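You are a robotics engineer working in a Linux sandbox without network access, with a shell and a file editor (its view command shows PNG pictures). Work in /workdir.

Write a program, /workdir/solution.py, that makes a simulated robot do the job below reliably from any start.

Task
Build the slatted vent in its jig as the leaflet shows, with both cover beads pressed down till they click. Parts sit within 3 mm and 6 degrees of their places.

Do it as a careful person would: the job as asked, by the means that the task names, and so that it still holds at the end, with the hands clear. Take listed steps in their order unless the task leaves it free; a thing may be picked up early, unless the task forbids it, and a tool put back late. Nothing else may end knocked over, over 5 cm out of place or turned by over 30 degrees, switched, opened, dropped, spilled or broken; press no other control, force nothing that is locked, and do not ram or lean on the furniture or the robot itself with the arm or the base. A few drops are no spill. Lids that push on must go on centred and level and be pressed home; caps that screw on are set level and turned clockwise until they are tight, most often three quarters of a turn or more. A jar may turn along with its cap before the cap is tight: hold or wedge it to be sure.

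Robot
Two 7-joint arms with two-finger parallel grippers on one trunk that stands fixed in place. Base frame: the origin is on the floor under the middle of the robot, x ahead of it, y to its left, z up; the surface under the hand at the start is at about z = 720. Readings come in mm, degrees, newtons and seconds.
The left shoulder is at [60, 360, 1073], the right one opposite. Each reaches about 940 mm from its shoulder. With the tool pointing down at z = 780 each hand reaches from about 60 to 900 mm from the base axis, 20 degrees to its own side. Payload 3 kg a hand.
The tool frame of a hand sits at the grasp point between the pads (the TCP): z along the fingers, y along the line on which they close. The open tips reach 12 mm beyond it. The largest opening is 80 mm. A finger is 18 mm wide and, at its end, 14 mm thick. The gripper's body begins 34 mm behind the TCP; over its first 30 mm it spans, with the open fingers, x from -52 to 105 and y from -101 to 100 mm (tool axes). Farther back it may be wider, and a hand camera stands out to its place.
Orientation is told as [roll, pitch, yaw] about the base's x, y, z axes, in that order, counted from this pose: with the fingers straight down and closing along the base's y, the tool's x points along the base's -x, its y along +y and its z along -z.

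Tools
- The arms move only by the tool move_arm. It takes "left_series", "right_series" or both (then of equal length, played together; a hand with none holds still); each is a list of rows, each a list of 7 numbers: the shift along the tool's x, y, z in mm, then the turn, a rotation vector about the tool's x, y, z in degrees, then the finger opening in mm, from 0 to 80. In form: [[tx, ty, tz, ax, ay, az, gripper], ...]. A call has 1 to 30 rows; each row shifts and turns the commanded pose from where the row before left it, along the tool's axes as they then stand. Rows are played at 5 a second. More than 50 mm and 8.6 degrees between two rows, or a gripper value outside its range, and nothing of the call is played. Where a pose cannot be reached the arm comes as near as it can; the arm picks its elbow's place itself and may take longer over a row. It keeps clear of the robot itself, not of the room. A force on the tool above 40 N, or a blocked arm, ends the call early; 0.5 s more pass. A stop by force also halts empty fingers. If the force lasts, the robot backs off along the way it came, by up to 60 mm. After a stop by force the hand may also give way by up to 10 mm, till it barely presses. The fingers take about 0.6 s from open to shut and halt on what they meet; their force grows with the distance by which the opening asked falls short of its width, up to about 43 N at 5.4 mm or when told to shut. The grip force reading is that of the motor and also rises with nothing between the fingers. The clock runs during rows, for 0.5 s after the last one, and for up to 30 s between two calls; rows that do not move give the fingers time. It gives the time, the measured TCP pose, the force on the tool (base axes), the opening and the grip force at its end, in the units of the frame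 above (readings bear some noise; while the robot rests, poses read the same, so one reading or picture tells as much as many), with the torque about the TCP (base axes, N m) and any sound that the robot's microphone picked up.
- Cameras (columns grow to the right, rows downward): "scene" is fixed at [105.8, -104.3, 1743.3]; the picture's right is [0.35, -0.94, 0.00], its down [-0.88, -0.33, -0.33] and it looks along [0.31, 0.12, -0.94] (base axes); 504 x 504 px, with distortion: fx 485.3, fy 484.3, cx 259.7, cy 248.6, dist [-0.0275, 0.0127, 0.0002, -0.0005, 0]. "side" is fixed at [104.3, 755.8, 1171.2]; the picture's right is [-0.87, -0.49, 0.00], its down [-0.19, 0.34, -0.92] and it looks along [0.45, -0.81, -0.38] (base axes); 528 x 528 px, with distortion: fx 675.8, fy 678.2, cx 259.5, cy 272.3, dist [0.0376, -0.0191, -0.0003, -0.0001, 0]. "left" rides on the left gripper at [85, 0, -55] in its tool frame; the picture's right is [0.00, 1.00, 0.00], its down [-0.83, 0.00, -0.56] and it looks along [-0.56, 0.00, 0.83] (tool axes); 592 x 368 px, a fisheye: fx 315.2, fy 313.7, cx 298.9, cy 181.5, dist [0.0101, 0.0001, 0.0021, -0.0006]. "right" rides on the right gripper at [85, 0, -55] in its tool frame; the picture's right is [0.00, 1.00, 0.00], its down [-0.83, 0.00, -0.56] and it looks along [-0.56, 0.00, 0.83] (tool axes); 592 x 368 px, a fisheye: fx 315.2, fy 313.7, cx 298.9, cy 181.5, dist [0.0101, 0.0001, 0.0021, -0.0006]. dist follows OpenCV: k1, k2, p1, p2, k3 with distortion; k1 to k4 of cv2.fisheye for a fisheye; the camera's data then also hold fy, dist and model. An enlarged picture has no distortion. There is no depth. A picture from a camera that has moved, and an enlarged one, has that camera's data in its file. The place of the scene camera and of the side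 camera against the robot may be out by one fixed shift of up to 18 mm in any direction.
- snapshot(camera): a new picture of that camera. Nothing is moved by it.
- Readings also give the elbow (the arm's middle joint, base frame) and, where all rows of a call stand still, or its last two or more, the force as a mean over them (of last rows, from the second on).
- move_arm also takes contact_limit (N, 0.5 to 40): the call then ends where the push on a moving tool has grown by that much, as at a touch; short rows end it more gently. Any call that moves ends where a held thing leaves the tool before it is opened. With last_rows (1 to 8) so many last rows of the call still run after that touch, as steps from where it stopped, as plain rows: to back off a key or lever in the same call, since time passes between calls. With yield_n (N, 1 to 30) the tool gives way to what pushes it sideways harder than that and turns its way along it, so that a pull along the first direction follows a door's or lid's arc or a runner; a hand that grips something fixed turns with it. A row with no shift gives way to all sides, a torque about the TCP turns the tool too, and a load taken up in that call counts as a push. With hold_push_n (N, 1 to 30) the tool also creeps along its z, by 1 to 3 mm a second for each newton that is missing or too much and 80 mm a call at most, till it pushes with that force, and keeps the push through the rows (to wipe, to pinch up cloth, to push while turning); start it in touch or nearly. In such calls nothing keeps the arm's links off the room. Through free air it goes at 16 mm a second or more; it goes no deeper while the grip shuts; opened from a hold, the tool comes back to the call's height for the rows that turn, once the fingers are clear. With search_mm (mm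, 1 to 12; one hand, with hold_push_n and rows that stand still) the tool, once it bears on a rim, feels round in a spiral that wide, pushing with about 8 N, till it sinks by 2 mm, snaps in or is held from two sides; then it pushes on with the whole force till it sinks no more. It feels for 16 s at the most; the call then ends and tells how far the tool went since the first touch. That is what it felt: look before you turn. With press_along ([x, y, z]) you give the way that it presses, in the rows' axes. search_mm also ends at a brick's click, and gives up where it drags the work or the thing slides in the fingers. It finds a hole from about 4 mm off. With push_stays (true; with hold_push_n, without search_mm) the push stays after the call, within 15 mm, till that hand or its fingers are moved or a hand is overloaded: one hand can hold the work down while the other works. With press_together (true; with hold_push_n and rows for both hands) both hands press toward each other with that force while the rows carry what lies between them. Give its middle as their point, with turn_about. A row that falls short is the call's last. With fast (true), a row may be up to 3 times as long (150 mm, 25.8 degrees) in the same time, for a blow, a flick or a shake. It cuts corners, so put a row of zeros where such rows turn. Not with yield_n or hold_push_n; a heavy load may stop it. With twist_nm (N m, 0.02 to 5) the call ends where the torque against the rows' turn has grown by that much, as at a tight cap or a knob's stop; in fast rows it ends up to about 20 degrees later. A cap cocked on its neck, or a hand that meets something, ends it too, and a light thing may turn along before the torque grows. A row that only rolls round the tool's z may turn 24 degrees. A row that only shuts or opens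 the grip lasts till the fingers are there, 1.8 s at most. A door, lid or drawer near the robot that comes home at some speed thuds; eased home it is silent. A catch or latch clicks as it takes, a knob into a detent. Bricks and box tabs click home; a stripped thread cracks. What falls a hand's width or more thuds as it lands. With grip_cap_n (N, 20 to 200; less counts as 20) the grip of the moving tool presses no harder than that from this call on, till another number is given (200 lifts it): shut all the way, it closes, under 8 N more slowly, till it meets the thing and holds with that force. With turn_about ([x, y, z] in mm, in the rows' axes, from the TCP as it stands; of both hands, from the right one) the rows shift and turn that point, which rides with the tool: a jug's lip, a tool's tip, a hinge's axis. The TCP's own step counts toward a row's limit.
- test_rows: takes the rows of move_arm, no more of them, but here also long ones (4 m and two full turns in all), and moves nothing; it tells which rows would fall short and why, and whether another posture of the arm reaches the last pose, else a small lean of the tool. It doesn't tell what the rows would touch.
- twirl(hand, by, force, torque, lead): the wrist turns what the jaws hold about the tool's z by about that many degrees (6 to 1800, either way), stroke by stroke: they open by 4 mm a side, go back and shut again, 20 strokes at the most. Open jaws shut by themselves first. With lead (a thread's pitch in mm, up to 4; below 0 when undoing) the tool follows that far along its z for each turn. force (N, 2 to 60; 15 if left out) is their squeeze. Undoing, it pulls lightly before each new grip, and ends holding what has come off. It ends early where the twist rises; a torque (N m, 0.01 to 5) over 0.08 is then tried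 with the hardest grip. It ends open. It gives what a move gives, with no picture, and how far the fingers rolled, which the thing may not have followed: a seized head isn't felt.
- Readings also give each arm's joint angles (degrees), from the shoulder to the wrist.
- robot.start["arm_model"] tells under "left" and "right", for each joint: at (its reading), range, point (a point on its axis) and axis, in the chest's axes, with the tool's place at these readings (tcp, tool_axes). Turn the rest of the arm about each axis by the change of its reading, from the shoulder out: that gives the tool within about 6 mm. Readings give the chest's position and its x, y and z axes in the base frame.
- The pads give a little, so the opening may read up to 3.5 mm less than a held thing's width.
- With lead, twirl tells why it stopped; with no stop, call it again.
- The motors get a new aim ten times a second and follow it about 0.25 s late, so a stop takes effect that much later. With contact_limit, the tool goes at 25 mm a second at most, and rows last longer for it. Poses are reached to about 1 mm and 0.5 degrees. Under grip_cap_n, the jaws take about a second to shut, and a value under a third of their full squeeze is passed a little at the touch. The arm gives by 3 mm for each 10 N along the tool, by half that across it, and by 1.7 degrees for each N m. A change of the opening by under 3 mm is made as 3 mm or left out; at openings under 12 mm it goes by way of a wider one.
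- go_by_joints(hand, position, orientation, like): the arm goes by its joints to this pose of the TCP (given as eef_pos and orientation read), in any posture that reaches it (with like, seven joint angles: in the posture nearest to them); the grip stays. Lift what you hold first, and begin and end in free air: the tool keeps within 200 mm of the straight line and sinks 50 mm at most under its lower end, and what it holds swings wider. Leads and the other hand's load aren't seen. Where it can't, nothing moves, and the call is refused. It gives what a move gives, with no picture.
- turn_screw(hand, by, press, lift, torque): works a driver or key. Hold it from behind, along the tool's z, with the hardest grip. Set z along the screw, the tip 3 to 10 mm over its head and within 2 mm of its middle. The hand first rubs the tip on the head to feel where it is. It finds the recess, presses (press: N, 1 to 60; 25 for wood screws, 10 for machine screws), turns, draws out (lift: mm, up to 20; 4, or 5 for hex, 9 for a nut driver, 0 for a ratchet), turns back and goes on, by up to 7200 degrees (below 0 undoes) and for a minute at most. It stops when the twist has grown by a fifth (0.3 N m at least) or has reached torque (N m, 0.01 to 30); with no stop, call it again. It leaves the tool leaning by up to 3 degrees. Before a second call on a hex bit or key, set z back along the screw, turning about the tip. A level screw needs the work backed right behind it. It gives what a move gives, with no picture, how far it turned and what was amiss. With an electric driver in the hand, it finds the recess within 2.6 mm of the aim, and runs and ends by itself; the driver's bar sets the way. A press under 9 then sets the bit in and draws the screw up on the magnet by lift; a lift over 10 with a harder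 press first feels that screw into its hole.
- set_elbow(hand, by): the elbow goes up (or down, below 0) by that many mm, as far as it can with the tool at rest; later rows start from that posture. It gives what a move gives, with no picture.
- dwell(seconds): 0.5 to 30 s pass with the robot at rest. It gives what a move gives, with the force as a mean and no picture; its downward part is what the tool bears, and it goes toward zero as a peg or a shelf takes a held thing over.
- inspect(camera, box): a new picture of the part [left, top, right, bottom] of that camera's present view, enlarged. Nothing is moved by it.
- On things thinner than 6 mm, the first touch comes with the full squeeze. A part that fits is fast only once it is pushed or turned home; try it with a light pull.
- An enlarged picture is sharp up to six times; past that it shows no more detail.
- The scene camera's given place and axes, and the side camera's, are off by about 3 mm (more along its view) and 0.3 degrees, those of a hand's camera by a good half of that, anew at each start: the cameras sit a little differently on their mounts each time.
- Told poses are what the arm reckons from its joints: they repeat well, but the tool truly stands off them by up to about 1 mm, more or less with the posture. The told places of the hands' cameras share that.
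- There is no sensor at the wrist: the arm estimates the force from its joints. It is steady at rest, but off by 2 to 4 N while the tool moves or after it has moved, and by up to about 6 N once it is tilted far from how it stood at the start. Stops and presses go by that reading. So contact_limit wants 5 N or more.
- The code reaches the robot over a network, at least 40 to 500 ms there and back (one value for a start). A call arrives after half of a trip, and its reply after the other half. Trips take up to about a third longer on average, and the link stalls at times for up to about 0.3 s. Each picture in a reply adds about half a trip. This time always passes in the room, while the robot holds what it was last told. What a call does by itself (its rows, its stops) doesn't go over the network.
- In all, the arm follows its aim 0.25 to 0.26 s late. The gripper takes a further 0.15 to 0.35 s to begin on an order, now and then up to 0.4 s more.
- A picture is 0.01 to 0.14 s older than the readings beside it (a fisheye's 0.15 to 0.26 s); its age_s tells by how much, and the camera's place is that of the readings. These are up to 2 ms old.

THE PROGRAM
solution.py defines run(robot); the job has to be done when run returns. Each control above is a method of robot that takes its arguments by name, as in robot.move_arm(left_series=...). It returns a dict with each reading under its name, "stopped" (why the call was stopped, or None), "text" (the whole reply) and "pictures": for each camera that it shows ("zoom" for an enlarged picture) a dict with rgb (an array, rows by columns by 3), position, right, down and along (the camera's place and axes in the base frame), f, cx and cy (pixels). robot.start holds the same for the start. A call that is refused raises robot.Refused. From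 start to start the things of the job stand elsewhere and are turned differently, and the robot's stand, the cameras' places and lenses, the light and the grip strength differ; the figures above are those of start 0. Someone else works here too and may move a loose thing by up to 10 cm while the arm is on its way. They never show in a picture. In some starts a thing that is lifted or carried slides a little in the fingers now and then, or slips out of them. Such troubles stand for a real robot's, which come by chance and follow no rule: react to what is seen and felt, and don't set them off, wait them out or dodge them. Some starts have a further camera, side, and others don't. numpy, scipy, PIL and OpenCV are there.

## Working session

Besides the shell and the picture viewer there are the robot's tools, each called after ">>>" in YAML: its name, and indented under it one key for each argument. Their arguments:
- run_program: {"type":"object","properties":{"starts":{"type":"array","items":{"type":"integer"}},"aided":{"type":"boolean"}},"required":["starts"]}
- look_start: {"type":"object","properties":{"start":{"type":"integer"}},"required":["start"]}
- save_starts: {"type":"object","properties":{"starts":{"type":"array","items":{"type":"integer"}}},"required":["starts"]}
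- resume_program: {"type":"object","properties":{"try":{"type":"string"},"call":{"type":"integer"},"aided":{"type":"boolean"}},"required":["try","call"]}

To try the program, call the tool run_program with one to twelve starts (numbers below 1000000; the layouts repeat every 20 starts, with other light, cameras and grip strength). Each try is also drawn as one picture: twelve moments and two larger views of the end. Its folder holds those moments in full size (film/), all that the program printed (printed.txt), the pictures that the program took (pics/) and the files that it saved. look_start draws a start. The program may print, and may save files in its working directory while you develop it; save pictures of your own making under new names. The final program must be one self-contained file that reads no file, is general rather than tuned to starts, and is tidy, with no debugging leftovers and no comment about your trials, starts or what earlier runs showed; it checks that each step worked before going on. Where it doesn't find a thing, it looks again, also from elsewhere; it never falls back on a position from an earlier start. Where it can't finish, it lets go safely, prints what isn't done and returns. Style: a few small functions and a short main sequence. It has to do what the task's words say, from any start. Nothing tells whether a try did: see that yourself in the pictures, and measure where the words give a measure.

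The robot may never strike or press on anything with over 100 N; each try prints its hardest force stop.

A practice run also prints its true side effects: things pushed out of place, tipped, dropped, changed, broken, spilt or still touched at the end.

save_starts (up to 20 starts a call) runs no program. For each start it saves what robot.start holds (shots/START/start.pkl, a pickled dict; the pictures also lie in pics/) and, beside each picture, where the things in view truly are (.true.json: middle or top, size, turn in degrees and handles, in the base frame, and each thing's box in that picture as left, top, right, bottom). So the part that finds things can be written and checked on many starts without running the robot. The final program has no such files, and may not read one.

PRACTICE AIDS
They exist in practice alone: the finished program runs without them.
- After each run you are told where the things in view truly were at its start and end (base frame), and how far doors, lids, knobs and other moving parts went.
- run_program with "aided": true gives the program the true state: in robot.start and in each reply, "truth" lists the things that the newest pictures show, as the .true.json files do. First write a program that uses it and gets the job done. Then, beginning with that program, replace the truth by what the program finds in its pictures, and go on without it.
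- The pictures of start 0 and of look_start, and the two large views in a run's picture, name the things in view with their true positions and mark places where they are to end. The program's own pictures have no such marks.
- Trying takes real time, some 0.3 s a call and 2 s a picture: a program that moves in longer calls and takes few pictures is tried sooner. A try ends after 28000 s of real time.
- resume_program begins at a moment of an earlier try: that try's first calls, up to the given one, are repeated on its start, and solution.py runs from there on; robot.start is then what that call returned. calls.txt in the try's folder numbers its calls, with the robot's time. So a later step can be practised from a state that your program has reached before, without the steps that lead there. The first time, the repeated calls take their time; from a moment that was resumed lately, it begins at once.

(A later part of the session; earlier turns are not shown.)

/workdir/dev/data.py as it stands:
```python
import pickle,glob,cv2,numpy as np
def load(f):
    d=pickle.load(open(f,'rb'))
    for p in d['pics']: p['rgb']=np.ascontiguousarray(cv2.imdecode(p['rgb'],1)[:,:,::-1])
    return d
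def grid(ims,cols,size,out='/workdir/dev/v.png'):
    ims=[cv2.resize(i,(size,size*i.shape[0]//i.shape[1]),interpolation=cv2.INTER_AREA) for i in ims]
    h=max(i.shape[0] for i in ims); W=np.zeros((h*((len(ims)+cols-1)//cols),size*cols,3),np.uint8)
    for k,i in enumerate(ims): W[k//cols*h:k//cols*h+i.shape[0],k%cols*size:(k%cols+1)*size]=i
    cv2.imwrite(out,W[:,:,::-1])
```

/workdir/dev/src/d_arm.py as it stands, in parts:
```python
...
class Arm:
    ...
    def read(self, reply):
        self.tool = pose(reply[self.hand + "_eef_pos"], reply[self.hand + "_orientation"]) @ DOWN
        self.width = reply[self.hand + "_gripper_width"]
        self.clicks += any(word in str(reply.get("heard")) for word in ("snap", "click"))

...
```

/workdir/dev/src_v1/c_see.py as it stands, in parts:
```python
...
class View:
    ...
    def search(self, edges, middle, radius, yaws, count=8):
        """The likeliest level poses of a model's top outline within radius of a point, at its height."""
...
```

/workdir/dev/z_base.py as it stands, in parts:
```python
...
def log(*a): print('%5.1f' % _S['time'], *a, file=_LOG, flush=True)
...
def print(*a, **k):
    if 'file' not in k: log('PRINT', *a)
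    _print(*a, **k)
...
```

>>> run_program:
  starts: [14,0,1,4,7,11,16,18]
  aided: true

```text
start 14: the program ran to its end; ended at 453 s after 303 calls; force stops 0; side effects: none; picture: runs/014_start14/film.png
truly, at the start (base frame, mm): far vent stile middle [560.0, 90.0, 759.0], turned -90.0 degrees; dovetailed rail middle [347.0, -73.0, 755.0], turned 96.0 degrees; dovetailed rail middle [543.0, -100.0, 755.0], turned -90.0 degrees; vent slat middle [345.0, 325.0, 754.0], turned 0.0 degrees; vent slat middle [387.0, 325.0, 754.0], turned 0.0 degrees; vent slat middle [429.0, 325.0, 754.0], turned 0.0 degrees; vent slat middle [471.0, 325.0, 754.0], turned 0.0 degrees; vent slat middle [513.0, 325.0, 754.0], turned 0.0 degrees; vent slat middle [555.0, 325.0, 754.0], turned 0.0 degrees; walnut cover bead middle [440.0, -168.0, 753.0], turned 0.0 degrees; walnut cover bead middle [440.0, -215.0, 753.0], turned 0.0 degrees; vent kit board middle [460.0, 90.0, 734.0], turned -90.0 degrees; vent leaflet middle [774.0, 88.0, 853.0], turned -89.0 degrees; near vent stile middle [325.0, 90.0, 759.0], turned -90.0 degrees; folded orange t-shirt middle [470.0, 661.0, 749.0], turned -89.0 degrees
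truly, at the end (base frame, mm): far vent stile middle [475.0, 89.0, 759.0], turned -90.0 degrees; dovetailed rail middle [400.0, -18.0, 755.0], turned -90.0 degrees; dovetailed rail middle [399.0, 198.0, 755.0], turned -90.0 degrees; vent slat middle [394.0, 72.0, 761.0], turned 172.0 degrees; vent slat middle [387.0, 162.0, 764.0], turned -48.0 degrees; vent slat middle [429.0, 329.0, 754.0], turned 0.0 degrees; vent slat middle [421.0, 180.0, 780.0], turned 90.0 degrees; vent slat middle [453.0, 201.0, 776.0], turned 180.0 degrees; vent slat middle [408.0, 29.0, 764.0], turned 171.0 degrees; walnut cover bead middle [349.0, 53.0, 780.0], turned 83.0 degrees; walnut cover bead middle [438.0, -117.0, 741.0], turned 14.0 degrees; near vent stile middle [324.0, 89.0, 759.0], turned -90.0 degrees; vent kit board middle [460.0, 90.0, 734.0], turned -90.0 degrees; vent leaflet middle [774.0, 88.0, 853.0], turned -89.0 degrees
calls 303 pics 62 sim 452 real 428

start 0: the program ran to its end; ended at 451 s after 304 calls; force stops 0; side effects: none; picture: runs/014_start0/film.png
truly, at the start (base frame, mm): far vent stile middle [622.0, 176.0, 759.0], turned -86.0 degrees; dovetailed rail middle [411.0, -359.0, 738.0], turned -58.0 degrees; dovetailed rail middle [367.0, -167.0, 755.0], turned 82.0 degrees; vent slat middle [345.0, 275.0, 754.0], turned 0.0 degrees; vent slat middle [387.0, 275.0, 754.0], turned 0.0 degrees; vent slat middle [429.0, 275.0, 754.0], turned 0.0 degrees; vent slat middle [471.0, 275.0, 754.0], turned 0.0 degrees; vent slat middle [513.0, 275.0, 754.0], turned 0.0 degrees; vent slat middle [555.0, 275.0, 754.0], turned 0.0 degrees; walnut cover bead middle [440.0, -218.0, 753.0], turned 0.0 degrees; walnut cover bead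 middle [440.0, -265.0, 753.0], turned 0.0 degrees; vent leaflet middle [788.0, 43.0, 853.0], turned -93.0 degrees; folded orange t-shirt middle [470.0, 611.0, 749.0], turned -89.0 degrees; folded orange t-shirt middle [476.0, 603.0, 729.0], turned -91.0 degrees; vent kit board middle [460.0, 40.0, 734.0], turned -90.0 degrees; near vent stile middle [325.0, 40.0, 759.0], turned -90.0 degrees
truly, at the end (base frame, mm): far vent stile middle [476.0, 40.0, 759.0], turned -90.0 degrees; dovetailed rail middle [401.0, 148.0, 755.0], turned -90.0 degrees; dovetailed rail middle [400.0, -68.0, 755.0], turned -90.0 degrees; vent slat middle [386.0, 88.0, 762.0], turned 180.0 degrees; vent slat middle [408.0, 209.0, 761.0], turned -90.0 degrees; vent slat middle [400.0, -35.0, 756.0], turned 90.0 degrees; vent slat middle [399.0, 51.0, 776.0], turned 86.0 degrees; vent slat middle [515.0, 275.0, 754.0], turned 0.0 degrees; vent slat middle [410.0, -7.0, 764.0], turned 175.0 degrees; walnut cover bead middle [440.0, -218.0, 753.0], turned 0.0 degrees; walnut cover bead middle [471.0, -146.0, 754.0], turned 36.0 degrees; vent kit board middle [461.0, 40.0, 734.0], turned -90.0 degrees; near vent stile middle [325.0, 40.0, 759.0], turned -90.0 degrees; folded orange t-shirt middle [470.0, 611.0, 749.0], turned -89.0 degrees; folded orange t-shirt middle [476.0, 603.0, 729.0], turned -91.0 degrees; vent leaflet middle [788.0, 43.0, 853.0], turned -93.0 degrees
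calls 304 pics 63 sim 451 real 426

start 1: the program ran to its end; ended at 544 s after 339 calls; force stops 0; side effects: none; picture: runs/014_start1/film.png
truly, at the start (base frame, mm): far vent stile middle [610.0, -10.0, 759.0], turned -90.0 degrees; dovetailed rail middle [453.0, -233.0, 755.0], turned -91.0 degrees; dovetailed rail middle [490.0, -411.0, 738.0], turned 89.0 degrees; vent slat middle [395.0, 225.0, 754.0], turned 0.0 degrees; vent slat middle [437.0, 225.0, 754.0], turned 0.0 degrees; vent slat middle [479.0, 225.0, 754.0], turned 0.0 degrees; vent slat middle [521.0, 225.0, 754.0], turned 0.0 degrees; vent slat middle [563.0, 225.0, 754.0], turned 0.0 degrees; vent slat middle [605.0, 225.0, 754.0], turned 0.0 degrees; walnut cover bead middle [490.0, -268.0, 753.0], turned 0.0 degrees; walnut cover bead middle [490.0, -315.0, 753.0], turned 0.0 degrees; vent kit board middle [510.0, -10.0, 734.0], turned -90.0 degrees; near vent stile middle [375.0, -10.0, 759.0], turned -90.0 degrees; vent leaflet middle [827.0, 57.0, 853.0], turned -92.0 degrees
truly, at the end (base frame, mm): far vent stile middle [525.0, -9.0, 759.0], turned -90.0 degrees; dovetailed rail middle [451.0, -118.0, 755.0], turned -90.0 degrees; dovetailed rail middle [449.0, 98.0, 755.0], turned 90.0 degrees; vent slat middle [426.0, 153.0, 769.0], turned -7.0 degrees; vent slat middle [439.0, 225.0, 755.0], turned 0.0 degrees; vent slat middle [467.0, 197.0, 752.0], turned -149.0 degrees; vent slat middle [455.0, 19.0, 776.0], turned -105.0 degrees; vent slat middle [449.0, 65.0, 756.0], turned 90.0 degrees; vent slat middle [566.0, 96.0, 746.0], turned 17.0 degrees; walnut cover bead middle [375.0, -10.0, 782.0], turned 90.0 degrees; walnut cover bead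 middle [493.0, -210.0, 741.0], turned 19.0 degrees; near vent stile middle [375.0, -10.0, 759.0], turned -90.0 degrees; vent kit board middle [510.0, -10.0, 734.0], turned -90.0 degrees
truly, parts that move: first castor wheel turns from 0 (shut) to 360 (open) degrees: 0 at the start, 0 to 0 on the way, 0 at the end; first castor fork turns from 0 (shut) to 360 (open) degrees: -0 at the start, -0 to -0 on the way, -0 at the end
calls 339 pics 71 sim 543 real 481

start 4: the program ran to its end; ended at 380 s after 298 calls; force stops 0; side effects: none; picture: runs/014_start4/film.png
truly, at the start (base frame, mm): far vent stile middle [610.0, 40.0, 759.0], turned -90.0 degrees; dovetailed rail middle [427.0, -150.0, 755.0], turned -90.0 degrees; dovetailed rail middle [593.0, -150.0, 755.0], turned -90.0 degrees; vent slat middle [395.0, 275.0, 754.0], turned 0.0 degrees; vent slat middle [437.0, 275.0, 754.0], turned 0.0 degrees; vent slat middle [479.0, 275.0, 754.0], turned 0.0 degrees; vent slat middle [521.0, 275.0, 754.0], turned 0.0 degrees; vent slat middle [563.0, 275.0, 754.0], turned 0.0 degrees; vent slat middle [605.0, 275.0, 754.0], turned 0.0 degrees; walnut cover bead middle [490.0, -218.0, 753.0], turned 0.0 degrees; walnut cover bead middle [490.0, -265.0, 753.0], turned 0.0 degrees; vent leaflet middle [824.0, 45.0, 853.0], turned -94.0 degrees; folded orange t-shirt middle [520.0, 611.0, 749.0], turned -89.0 degrees; buffing cloth middle [848.0, -364.0, 739.0], its own corners [[828.0, -212.0, 729.0], [837.0, -374.0, 721.0], [895.0, -473.0, 721.0], [774.0, -336.0, 721.0]], 27% lying open; folded orange t-shirt middle [526.0, 603.0, 729.0], turned -91.0 degrees; vent kit board middle [510.0, 40.0, 734.0], turned -90.0 degrees
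truly, at the end (base frame, mm): far vent stile middle [525.0, 40.0, 759.0], turned -90.0 degrees; dovetailed rail middle [450.0, -68.0, 755.0], turned -90.0 degrees; dovetailed rail middle [449.0, 148.0, 755.0], turned -90.0 degrees; vent slat middle [434.0, 43.0, 762.0], turned 0.0 degrees; vent slat middle [425.0, 150.0, 777.0], turned -90.0 degrees; vent slat middle [490.0, 223.0, 759.0], turned -65.0 degrees; vent slat middle [452.0, 94.0, 780.0], turned -130.0 degrees; vent slat middle [482.0, 78.0, 765.0], turned -180.0 degrees; vent slat middle [516.0, 95.0, 781.0], turned -139.0 degrees; walnut cover bead middle [380.0, 39.0, 785.0], turned 90.0 degrees; walnut cover bead middle [526.0, 37.0, 790.0], turned 91.0 degrees; near vent stile middle [375.0, 40.0, 759.0], turned -90.0 degrees; vent kit board middle [510.0, 40.0, 734.0], turned -90.0 degrees
calls 298 pics 62 sim 380 real 373

start 7: the program ran to its end; ended at 402 s after 311 calls; force stops 0; side effects: none; picture: runs/014_start7/film.png
truly, at the start (base frame, mm): far vent stile middle [660.0, 40.0, 759.0], turned -90.0 degrees; dovetailed rail middle [477.0, -150.0, 755.0], turned -90.0 degrees; dovetailed rail middle [643.0, -150.0, 755.0], turned -90.0 degrees; vent slat middle [445.0, 275.0, 754.0], turned 0.0 degrees; vent slat middle [487.0, 275.0, 754.0], turned 0.0 degrees; vent slat middle [529.0, 275.0, 754.0], turned 0.0 degrees; vent slat middle [571.0, 275.0, 754.0], turned 0.0 degrees; vent slat middle [613.0, 275.0, 754.0], turned 0.0 degrees; vent slat middle [655.0, 275.0, 754.0], turned 0.0 degrees; walnut cover bead middle [540.0, -218.0, 753.0], turned 0.0 degrees; walnut cover bead middle [540.0, -265.0, 753.0], turned 0.0 degrees; vent kit board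 middle [560.0, 40.0, 734.0], turned -90.0 degrees; vent leaflet middle [869.0, 39.0, 853.0], turned -98.0 degrees; near vent stile middle [425.0, 40.0, 759.0], turned -90.0 degrees; buffing cloth middle [898.0, -364.0, 739.0], its own corners [[878.0, -212.0, 729.0], [887.0, -374.0, 721.0], [945.0, -473.0, 721.0], [824.0, -336.0, 721.0]], 27% lying open; folded orange t-shirt middle [570.0, 611.0, 749.0], turned -89.0 degrees
truly, at the end (base frame, mm): far vent stile middle [576.0, 40.0, 759.0], turned -90.0 degrees; dovetailed rail middle [500.0, -68.0, 755.0], turned -90.0 degrees; dovetailed rail middle [500.0, 148.0, 755.0], turned -90.0 degrees; vent slat middle [441.0, 214.0, 760.0], turned 90.0 degrees; vent slat middle [497.0, 70.0, 782.0], turned 81.0 degrees; vent slat middle [490.0, 107.0, 764.0], turned 179.0 degrees; vent slat middle [582.0, 240.0, 752.0], turned -90.0 degrees; vent slat middle [499.0, -7.0, 764.0], turned -90.0 degrees; vent slat middle [500.0, 25.0, 756.0], turned 90.0 degrees; walnut cover bead middle [460.0, -39.0, 784.0], turned 61.0 degrees; walnut cover bead middle [564.0, -72.0, 777.0], turned 57.0 degrees; near vent stile middle [425.0, 40.0, 759.0], turned -90.0 degrees; vent kit board middle [560.0, 40.0, 734.0], turned -90.0 degrees
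calls 311 pics 63 sim 402 real 398

start 11: the program ran to its end; ended at 405 s after 318 calls; force stops 0; side effects: none; picture: runs/014_start11/film.png
truly, at the start (base frame, mm): far vent stile middle [660.0, 140.0, 759.0], turned -90.0 degrees; dovetailed rail middle [478.0, -27.0, 755.0], turned 98.0 degrees; dovetailed rail middle [483.0, -224.0, 738.0], turned -105.0 degrees; vent slat middle [445.0, 375.0, 754.0], turned 0.0 degrees; vent slat middle [487.0, 375.0, 754.0], turned 0.0 degrees; vent slat middle [529.0, 375.0, 754.0], turned 0.0 degrees; vent slat middle [571.0, 375.0, 754.0], turned 0.0 degrees; vent slat middle [613.0, 375.0, 754.0], turned 0.0 degrees; vent slat middle [655.0, 375.0, 754.0], turned 0.0 degrees; walnut cover bead middle [540.0, -118.0, 753.0], turned 0.0 degrees; walnut cover bead middle [540.0, -165.0, 753.0], turned 0.0 degrees; near vent stile middle [425.0, 140.0, 759.0], turned -90.0 degrees; vent kit board middle [560.0, 140.0, 734.0], turned -90.0 degrees
truly, at the end (base frame, mm): far vent stile middle [575.0, 140.0, 759.0], turned -90.0 degrees; dovetailed rail middle [500.0, 32.0, 755.0], turned 90.0 degrees; dovetailed rail middle [500.0, 248.0, 755.0], turned -90.0 degrees; vent slat middle [454.0, 349.0, 766.0], turned 13.0 degrees; vent slat middle [498.0, 194.0, 780.0], turned -45.0 degrees; vent slat middle [510.0, 352.0, 752.0], turned -163.0 degrees; vent slat middle [600.0, 268.0, 757.0], turned -150.0 degrees; vent slat middle [516.0, 129.0, 765.0], turned 139.0 degrees; vent slat middle [511.0, 98.0, 764.0], turned 136.0 degrees; walnut cover bead middle [434.0, 120.0, 787.0], turned 83.0 degrees; walnut cover bead middle [563.0, 19.0, 777.0], turned 53.0 degrees; near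 vent stile middle [425.0, 140.0, 759.0], turned -90.0 degrees; vent kit board middle [560.0, 140.0, 734.0], turned -90.0 degrees
the rail is not in the fingers
calls 318 pics 67 sim 405 real 390

start 16: the program ran to its end; ended at 429 s after 304 calls; force stops 0; side effects: none; picture: runs/014_start16/film.png
truly, at the start (base frame, mm): far vent stile middle [610.0, -10.0, 759.0], turned -90.0 degrees; dovetailed rail middle [427.0, -200.0, 755.0], turned -90.0 degrees; dovetailed rail middle [593.0, -200.0, 755.0], turned -90.0 degrees; vent slat middle [395.0, 225.0, 754.0], turned 0.0 degrees; vent slat middle [437.0, 225.0, 754.0], turned 0.0 degrees; vent slat middle [479.0, 225.0, 754.0], turned 0.0 degrees; vent slat middle [521.0, 225.0, 754.0], turned 0.0 degrees; vent slat middle [563.0, 225.0, 754.0], turned 0.0 degrees; vent slat middle [605.0, 225.0, 754.0], turned 0.0 degrees; walnut cover bead middle [490.0, -268.0, 753.0], turned 0.0 degrees; walnut cover bead middle [490.0, -315.0, 753.0], turned 0.0 degrees; vent kit board middle [510.0, -10.0, 734.0], turned -90.0 degrees; near vent stile middle [375.0, -10.0, 759.0], turned -90.0 degrees; vent leaflet middle [821.0, -25.0, 853.0], turned -85.0 degrees; folded orange t-shirt middle [520.0, 561.0, 749.0], turned -89.0 degrees; folded orange t-shirt middle [526.0, 553.0, 729.0], turned -91.0 degrees
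truly, at the end (base frame, mm): far vent stile middle [526.0, -9.0, 759.0], turned -90.0 degrees; dovetailed rail middle [450.0, -117.0, 755.0], turned -90.0 degrees; dovetailed rail middle [450.0, 99.0, 755.0], turned -90.0 degrees; vent slat middle [421.0, 145.0, 765.0], turned -90.0 degrees; vent slat middle [464.0, 179.0, 752.0], turned -60.0 degrees; vent slat middle [449.0, 54.0, 776.0], turned -115.0 degrees; vent slat middle [456.0, -23.0, 767.0], turned 90.0 degrees; vent slat middle [461.0, -69.0, 764.0], turned 177.0 degrees; vent slat middle [450.0, -25.0, 756.0], turned 90.0 degrees; walnut cover bead middle [403.0, -69.0, 780.0], turned 70.0 degrees; walnut cover bead middle [510.0, -153.0, 772.0], turned 45.0 degrees; near vent stile middle [375.0, -9.0, 759.0], turned -90.0 degrees; vent kit board middle [510.0, -10.0, 734.0], turned -90.0 degrees
calls 304 pics 63 sim 429 real 416

start 18: the program crashed; ended at 57 s after 40 calls; force stops 0; side effects: none; picture: runs/014_start18/film.png
truly, at the start (base frame, mm): far vent stile middle [610.0, 140.0, 759.0], turned -90.0 degrees; dovetailed rail middle [427.0, -50.0, 755.0], turned -90.0 degrees; dovetailed rail middle [593.0, -50.0, 755.0], turned -90.0 degrees; vent slat middle [395.0, 375.0, 754.0], turned 0.0 degrees; vent slat middle [437.0, 375.0, 754.0], turned 0.0 degrees; vent slat middle [479.0, 375.0, 754.0], turned 0.0 degrees; vent slat middle [521.0, 375.0, 754.0], turned 0.0 degrees; vent slat middle [563.0, 375.0, 754.0], turned 0.0 degrees; vent slat middle [605.0, 375.0, 754.0], turned 0.0 degrees; walnut cover bead middle [490.0, -118.0, 753.0], turned 0.0 degrees; walnut cover bead middle [490.0, -165.0, 753.0], turned 0.0 degrees; near vent stile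 middle [375.0, 140.0, 759.0], turned -90.0 degrees; vent kit board middle [510.0, 140.0, 734.0], turned -90.0 degrees; folded orange t-shirt middle [520.0, 711.0, 749.0], turned -89.0 degrees; folded orange t-shirt middle [526.0, 703.0, 729.0], turned -91.0 degrees
truly, at the end (base frame, mm): far vent stile middle [527.0, 140.0, 760.0], turned -90.0 degrees; dovetailed rail middle [427.0, -50.0, 755.0], turned -90.0 degrees; dovetailed rail middle [593.0, -50.0, 755.0], turned -90.0 degrees; vent slat middle [395.0, 375.0, 754.0], turned 0.0 degrees; vent slat middle [437.0, 375.0, 754.0], turned 0.0 degrees; vent slat middle [479.0, 375.0, 754.0], turned 0.0 degrees; vent slat middle [521.0, 375.0, 754.0], turned 0.0 degrees; vent slat middle [563.0, 375.0, 754.0], turned 0.0 degrees; vent slat middle [605.0, 375.0, 754.0], turned 0.0 degrees; walnut cover bead middle [490.0, -118.0, 753.0], turned 0.0 degrees; walnut cover bead middle [490.0, -165.0, 753.0], turned 0.0 degrees; vent kit board middle [510.0, 140.0, 734.0], turned -90.0 degrees; near vent stile middle [375.0, 140.0, 759.0], turned -90.0 degrees; vent leaflet middle [832.0, 163.0, 853.0], turned -88.0 degrees
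the far stile does not sit in its place
Traceback (most recent call last):
  File "solution.py", line 674, in run
    try: _run(_Robot(robot))
         ~~~~^^^^^^^^^^^^^^^
  File "solution.py", line 703, in _run
    for step in steps[:n]: bench.do(step)
                           ~~~~~~~~^^^^^^
  File "solution.py", line 571, in do
    self.fit_part(step)
    ~~~~~~~~~~~~~^^^^^^
  File "solution.py", line 556, in fit_part
    raise Trouble(f"the {step.part.name} does not sit in its place")
<run_path>.Trouble: the far stile does not sit in its place
```

```bash
cd /workdir/runs; tail -22 014_start18/log.txt | head -14 | cut -c1-200; grep -B6 "not in the fingers" 014_start11/log.txt | cut -c1-200; grep -c REACH 014_*/log.txt; cd /workdir/dev; cat > t13.py <<'E'
from lib import *
import re
out=[]
for d in sorted(glob.glob('/workdir/runs/014_*')):
    L=open(d+'/log.txt').read().split('\n')
    for i,l in enumerate(L):
        if 'DROP' in l:
            vs=[re.search(r'LOOK (v\d+)',m).group(1) for m in L[i:i+8] if 'LOOK' in m and 'survey' in m][:2]
            out.append((d,l.split('DROP ')[1],vs))
pickle.dump(out,open('drops.pkl','wb'))
sl=[o for o in out if o[1].startswith('slat')]; print(len(out),len(sl))
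ims=[load(f'{d}/{vs[1]}_survey.pkl')['pics'][0]['rgb'][:470] for d,_,vs in sl]
grid(ims[:20],5,400)
E
python t13.py
```

```text
 50.8    fit sight_grip 0.42 shift [ 0.01  0.45  0.1   0.    0.82 -0.3 ] | stile est-true [-0.2 -0.5 -5. ] tilt 0
 50.8    fit sight_grip 0.45 shift [ 0.03  0.17  1.65  0.   -1.33  0.25] | stile est-true [ 0.1 -2.7 -3.5] tilt 0
 50.8    best sight_grip 0.77 [ 0.05 -0.01  0.13  0.   -0.29  0.02] | stile est-true [ 0.2 -1.6  1. ] tilt 0
 50.8    ENDS far stile [3.26 3.49] [-0.05 -0.86] [-0.66 -1.07]
 56.4 LOOK v009 call 40 is_seated l w 60.0 [524.2 140.1 828.8   0.   -0.1 -90.1] [-23  28  45 132 -38  33 -38]
 56.4    fit sight_jig 0.40 shift [ 1.87 -0.12  0.83  0.   -0.03 -0.05] 
 56.4    fit is_seated 0.34 shift [-0.17 -0.94  1.51  0.    0.   -0.9 ] | stile est-true [-1.8 -0.7  1.1] tilt 9
 56.4 PRINT the far stile does not sit in its place
 56.4 Traceback (most recent call last):
  File "solution.py", line 674, in run
    try: _run(_Robot(robot))
         ~~~~^^^^^^^^^^^^^^^
  File "solution.py", line 703, in _run
    for step in steps[:n]: bench.do(step)
 57.9    SIGHT rail [ -22.67 -166.26   -0.43    0.     -0.03    7.54] q [0.95] [0.95 0.89 0.59 0.55 0.49 0.44 0.43 0.41 0.38 0.35] | rail est-true [-0.  -0.5  0.5] tilt 0
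 69.8 LOOK v012 call 51 look_closely l w 25.0 [ 478.4  -27.5  843.2   -0.3    0.1 -172.4] [-23  61  72 117 -70  62 -88]
 69.8    best look_closely 0.81 [ 1.09  0.22  0.09  0.   -0.09  0.1 ] | rail est-true [-1.1 -0.8  0.6] tilt 0
 73.0    guarded pick left [ 0.06 -0.02 -0.33 -0.   -0.2  -0.03] False
 74.6 LOOK v013 call 56 pick l w 0.0 [ 477.2  -27.7  773.8    0.2    0.2 -172.3] [-19  65  64 115 -76  57 -86]
 74.6    fit pick 0.15 shift [ 0.66  0.96  0.05 -0.   -0.   -1.33] | rail est-true [-89.6  34.1   0.7] tilt 0
 74.6 PRINT the rail is not in the fingers
014_start0/log.txt:0
014_start1/log.txt:0
014_start11/log.txt:0
014_start14/log.txt:0
014_start16/log.txt:0
014_start18/log.txt:0
014_start4/log.txt:0
014_start7/log.txt:0
52 39
```

View /workdir/dev/v.png

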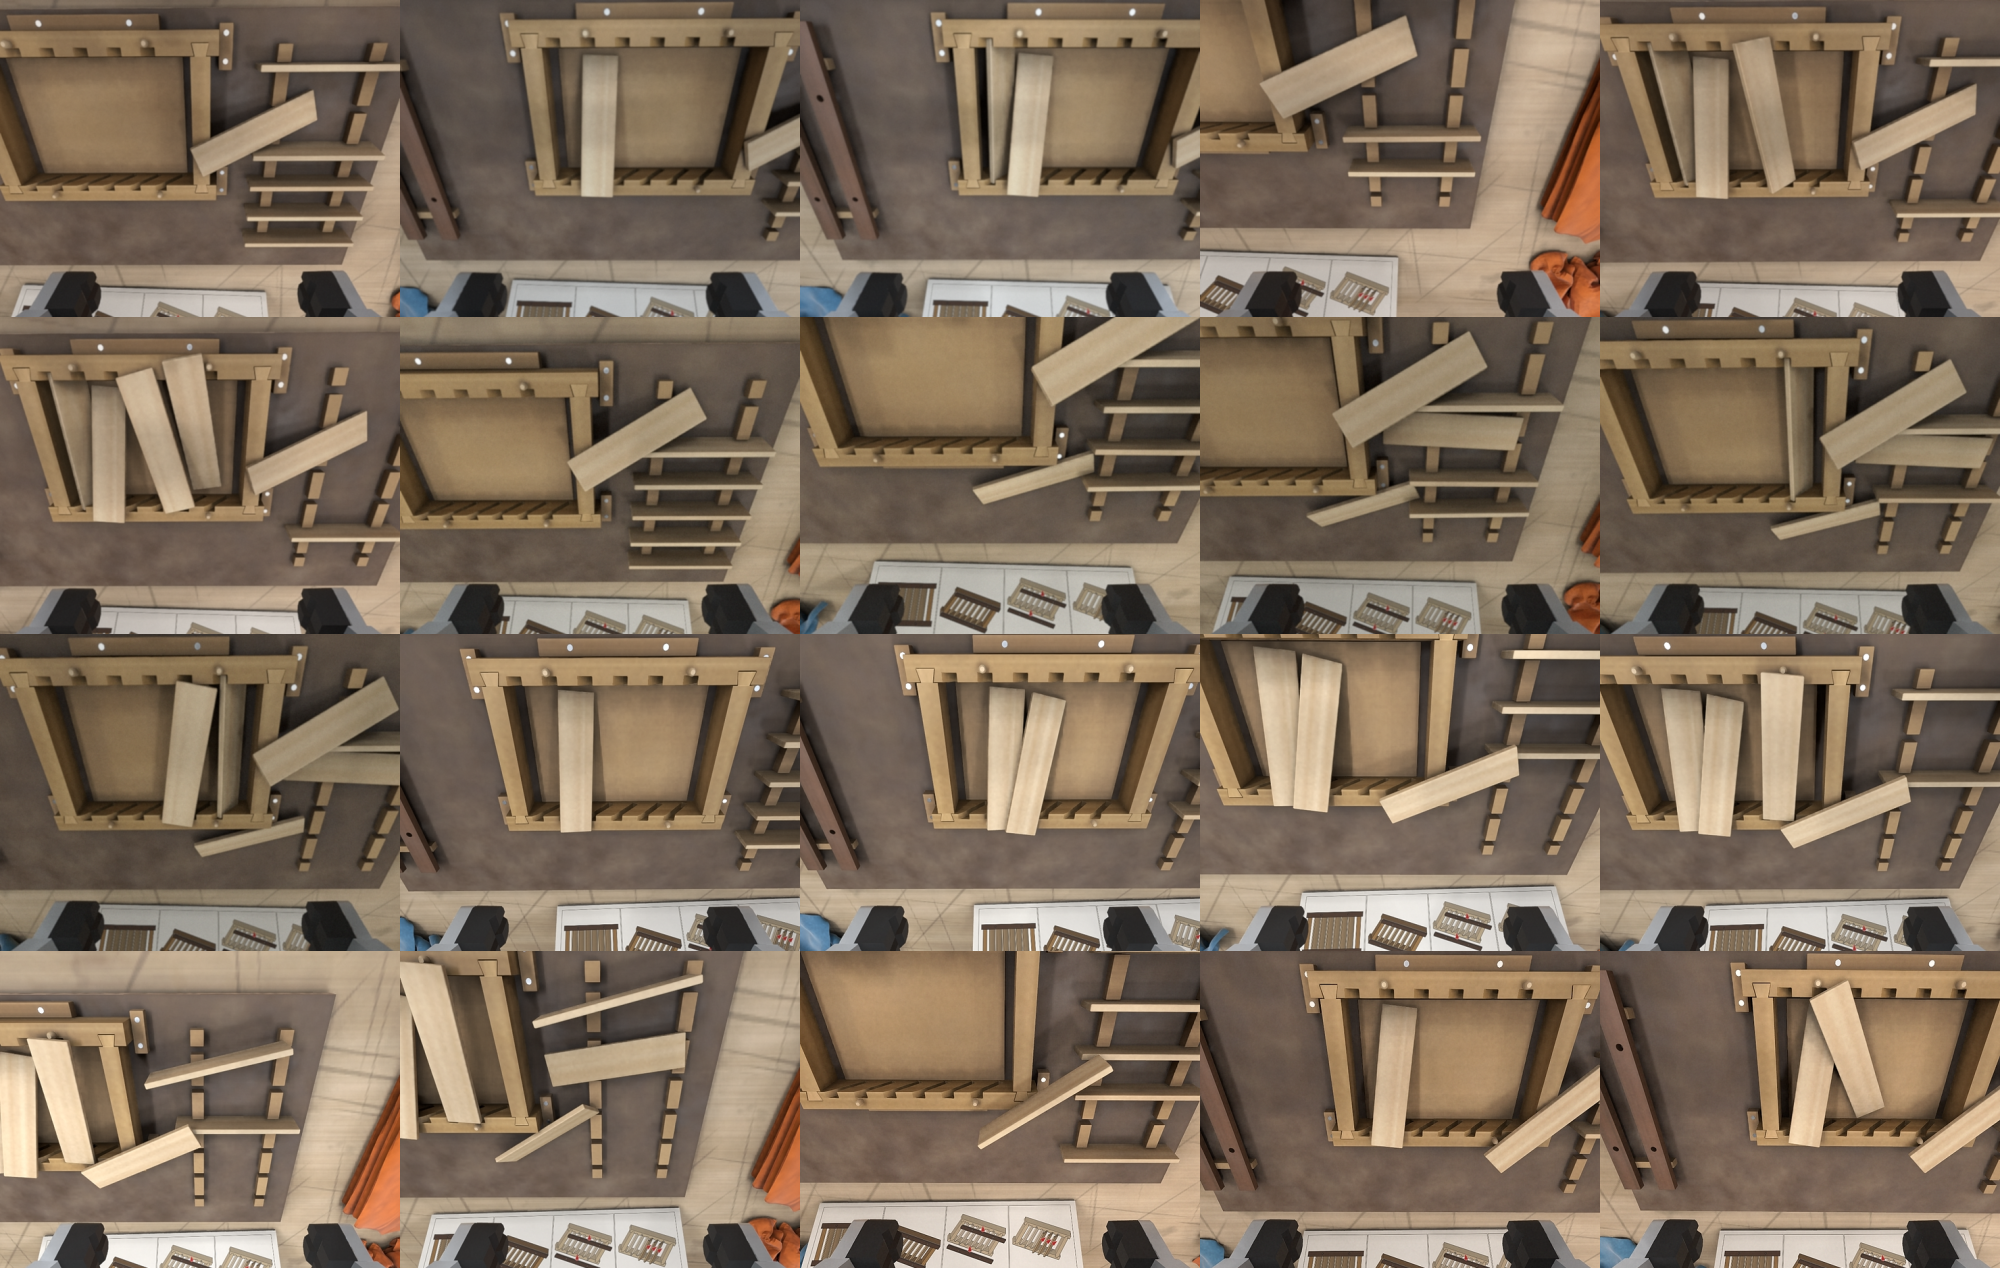

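```bash
cd /workdir/runs; grep -v "fit sight_grip" 014_start18/log.txt | head -26 | cut -c1-200; for d in 013_start* 014_start*; do echo $d $(grep -m1 "best find_jig" $d/log.txt | cut -c25-) $(grep -m1 "fit find_jig" $d/log.txt | cut -c23-) "|" $(grep -m1 "fit sight_jig" $d/log.txt | cut -c23-); done
```

```text
  9.9 LOOK v001 call 7 calibrate l w 80.1 [ 389.9   50.8 1073.    -0.    -0.    -0.4] [  9 -19  32 136  12  61  34]
  9.9    best calibrate 0.90 [ 388.63   51.86 1073.46 -179.93   -0.02  179.63] 
  9.9 LOOK v002 call 8 survey l w 80.1 [ 389.9   50.8 1073.    -0.    -0.    -0.4] [  9 -19  32 136  12  61  34]
  9.9    best find_jig 0.89 [448.06 139.3  773.61  -0.11   0.41  -0.14] 
 18.2 LOOK v003 call 12 survey l w 80.1 [419.5 140.1 916.9   0.    5.3   0. ] [  4  -5  27 148   8  40  25]
 18.2    fit find_jig 0.86 shift [1.24 0.23 0.01 0.01 0.06 0.06] 
 22.6 LOOK v004 call 16 survey l w 80.1 [ 554.6  179.4 1022.8    0.     0.1   -0.1] [ -1   0  21 127   0  54  20]
 22.6    SIGHT far stile [159.21  -0.28   0.05  -0.01   0.03  89.99] q [0.93] [0.93 0.63 0.63 0.62 0.56 0.52 0.52 0.5  0.48 0.46] | stile est-true [-1.5 -1.   0.7] tilt 0
 31.4 LOOK v005 call 20 look_closely l w 26.7 [607.8 138.8 835.6  -0.1   0.1 -90. ] [-20  37  42 116 -38  41 -43]
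 31.4    best look_closely 0.83 [ 0.99 -1.97  0.01  0.01 -0.07  0.02] | stile est-true [0.5 0.  0.7] tilt 0
 35.5    guarded pick left [ 0.58 -0.38  0.28  0.1   0.1  -0.18] False
 37.0 LOOK v006 call 25 pick l w 20.1 [610.1 140.5 765.6   0.    0.1 -90. ] [-15  46  36 113 -45  37 -39]
 37.0    fit pick 0.69 shift [-1.2   0.36  0.24  0.    0.   -0.  ] | stile est-true [ 1.1 -1.2  0.9] tilt 0
 41.1 LOOK v007 call 28 insert l w 20.1 [522.7 138.7 791.3  -0.   -2.7 -89.9] [-21  34  41 132 -44  28 -35]
 41.1    best sight_grip 0.82 [ 0.08  0.02  0.14 -0.    0.04 -0.01] | stile est-true [ 0.7 -1.2  0.8] tilt 3
 41.1    fit sight_jig 0.00 shift [ 0. -0.  0.  0.  0. -0.] 
 49.4    guarded insert left [-2.67 -0.3  -1.64 -0.2  -0.18  0.01] False
 50.8    call 35 stop: stopped in row 3 (left hand): the force on the tool changed by as much heard: None [525.2, 140.9, 768.4] [-1.0, -3.5, 0.3]
 50.8    guarded insert left [-0.13  0.9  -4.74 -0.3  -0.24  0.11] True
 50.8 LOOK v008 call 36 insert l w 20.1 [525.2 140.9 768.4   0.3  -0.1 -90.1] [-16  37  36 129 -48  28 -31]
 50.8    best sight_grip 0.77 [ 0.05 -0.01  0.13  0.   -0.29  0.02] | stile est-true [ 0.2 -1.6  1. ] tilt 0
 50.8    ENDS far stile [3.26 3.49] [-0.05 -0.86] [-0.66 -1.07]
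 56.4 LOOK v009 call 40 is_seated l w 60.0 [524.2 140.1 828.8   0.   -0.1 -90.1] [-23  28  45 132 -38  33 -38]
 56.4    fit sight_jig 0.40 shift [ 1.87 -0.12  0.83  0.   -0.03 -0.05] 
 56.4    fit is_seated 0.34 shift [-0.17 -0.94  1.51  0.    0.   -0.9 ] | stile est-true [-1.8 -0.7  1.1] tilt 9
 56.4 PRINT the far stile does not sit in its place
013_start0 .88 [399.83 40.4 773.12 0.03 -0.08 0.15] 0.82 shift [0.2 0.27 0.55 0.02 0.07 0.02] | 0.00 shift [ 0. 0. 0. 0. 0. -0.]
013_start10 .89 [549.11 90.21 772.36 -0.04 0.25 0. ] 0.83 shift [ 0.62 0.38 0.6 0.01 -0.02 0.04] | 0.00 shift [ 0. 0. 0. 0. 0. -0.]
013_start12 .87 [399.33 -10.38 773.72 -0.11 0.06 -0.04] 0.83 shift [ 0.3 -0.3 -0.32 -0.11 0.2 -0.19] | 0.00 shift [ 0. 0. 0. 0. 0. -0.]
013_start13 .83 [550.85 -9.64 773.93 -0.12 0. 0.11] 0.84 shift [-0.58 -0.69 -0.89 0.08 0.06 -0.06] | 0.00 shift [-0. 0. 0. 0. 0. 0.]
013_start14 .90 [399.27 89.32 772.94 -0.11 -0.04 -0.28] 0.81 shift [ 0.81 0.18 0.21 -0.03 0.2 0.08] | 0.00 shift [0. 0. 0. 0. 0. 0.]
013_start15 .84 [599.22 39.43 773.38 -0.05 0.08 -0.15] 0.83 shift [ 0.19 -0.23 -0.45 -0.01 0.03 0.05] | 0.00 shift [-0. 0. 0. 0. 0. 0.]
013_start19 .90 [551.27 140.23 773.79 -0.07 -0.08 0.03] 0.82 shift [-0.09 -0.09 -0.06 0.01 -0.03 0.03] | 0.00 shift [0. 0. 0. 0. 0. 0.]
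013_start2 .84 [449.68 89.3 773.52 -0.2 0.14 0.04] 0.81 shift [ 0.5 0.29 0.06 0.02 -0.06 -0.04] | 0.00 shift [-0. 0. 0. 0. 0. 0.]
014_start0 .87 [399.81 40.64 773.17 -0. -0.14 0.16] 0.85 shift [ 0.48 -0.33 0.19 0.06 0.12 -0.04] | 0.00 shift [ 0. 0. 0. 0. 0. -0.]
014_start1 .86 [449.41 -10.8 773.9 -0.1 0.27 0.06] 0.86 shift [-0.01 0.82 -0.96 0.09 0.11 -0.05] | 0.00 shift [0. 0. 0. 0. 0. 0.]
014_start11 .88 [499.82 137.35 773.06 -0.29 0.13 -0.08] 0.83 shift [ 0.77 1.45 0.65 -0.03 -0.03 0.1 ] | 0.00 shift [0. 0. 0. 0. 0. 0.]
014_start14 .90 [398.95 89.34 772.94 -0.14 -0.05 -0.21] 0.86 shift [ 0.97 -0.13 0.24 -0.04 0.14 0. ] | 0.00 shift [ 0. 0. 0. 0. 0. -0.]
014_start16 .87 [450.46 -10.86 774.02 -0.13 0.04 -0.09] 0.85 shift [-0.24 0.73 -0.85 0.12 0.09 0.11] | 0.00 shift [-0. 0. 0. 0. 0. 0.]
014_start18 .89 [448.06 139.3 773.61 -0.11 0.41 -0.14] 0.86 shift [1.24 0.23 0.01 0.01 0.06 0.06] | 0.00 shift [ 0. -0. 0. 0. 0. -0.]
014_start4 .90 [449.22 38.74 773.19 -0.16 0.16 -0.12] 0.85 shift [0.81 0.69 0.18 0.04 0.01 0.06] | 0.00 shift [ 0. 0. 0. 0. 0. -0.]
014_start7 .89 [501.1 40.38 773.96 -0.03 -0.12 0.17] 0.83 shift [-0.08 -0.06 0.02 0.05 0.01 -0. ] | 0.00 shift [-0. 0. 0. 0. 0. -0.]
```

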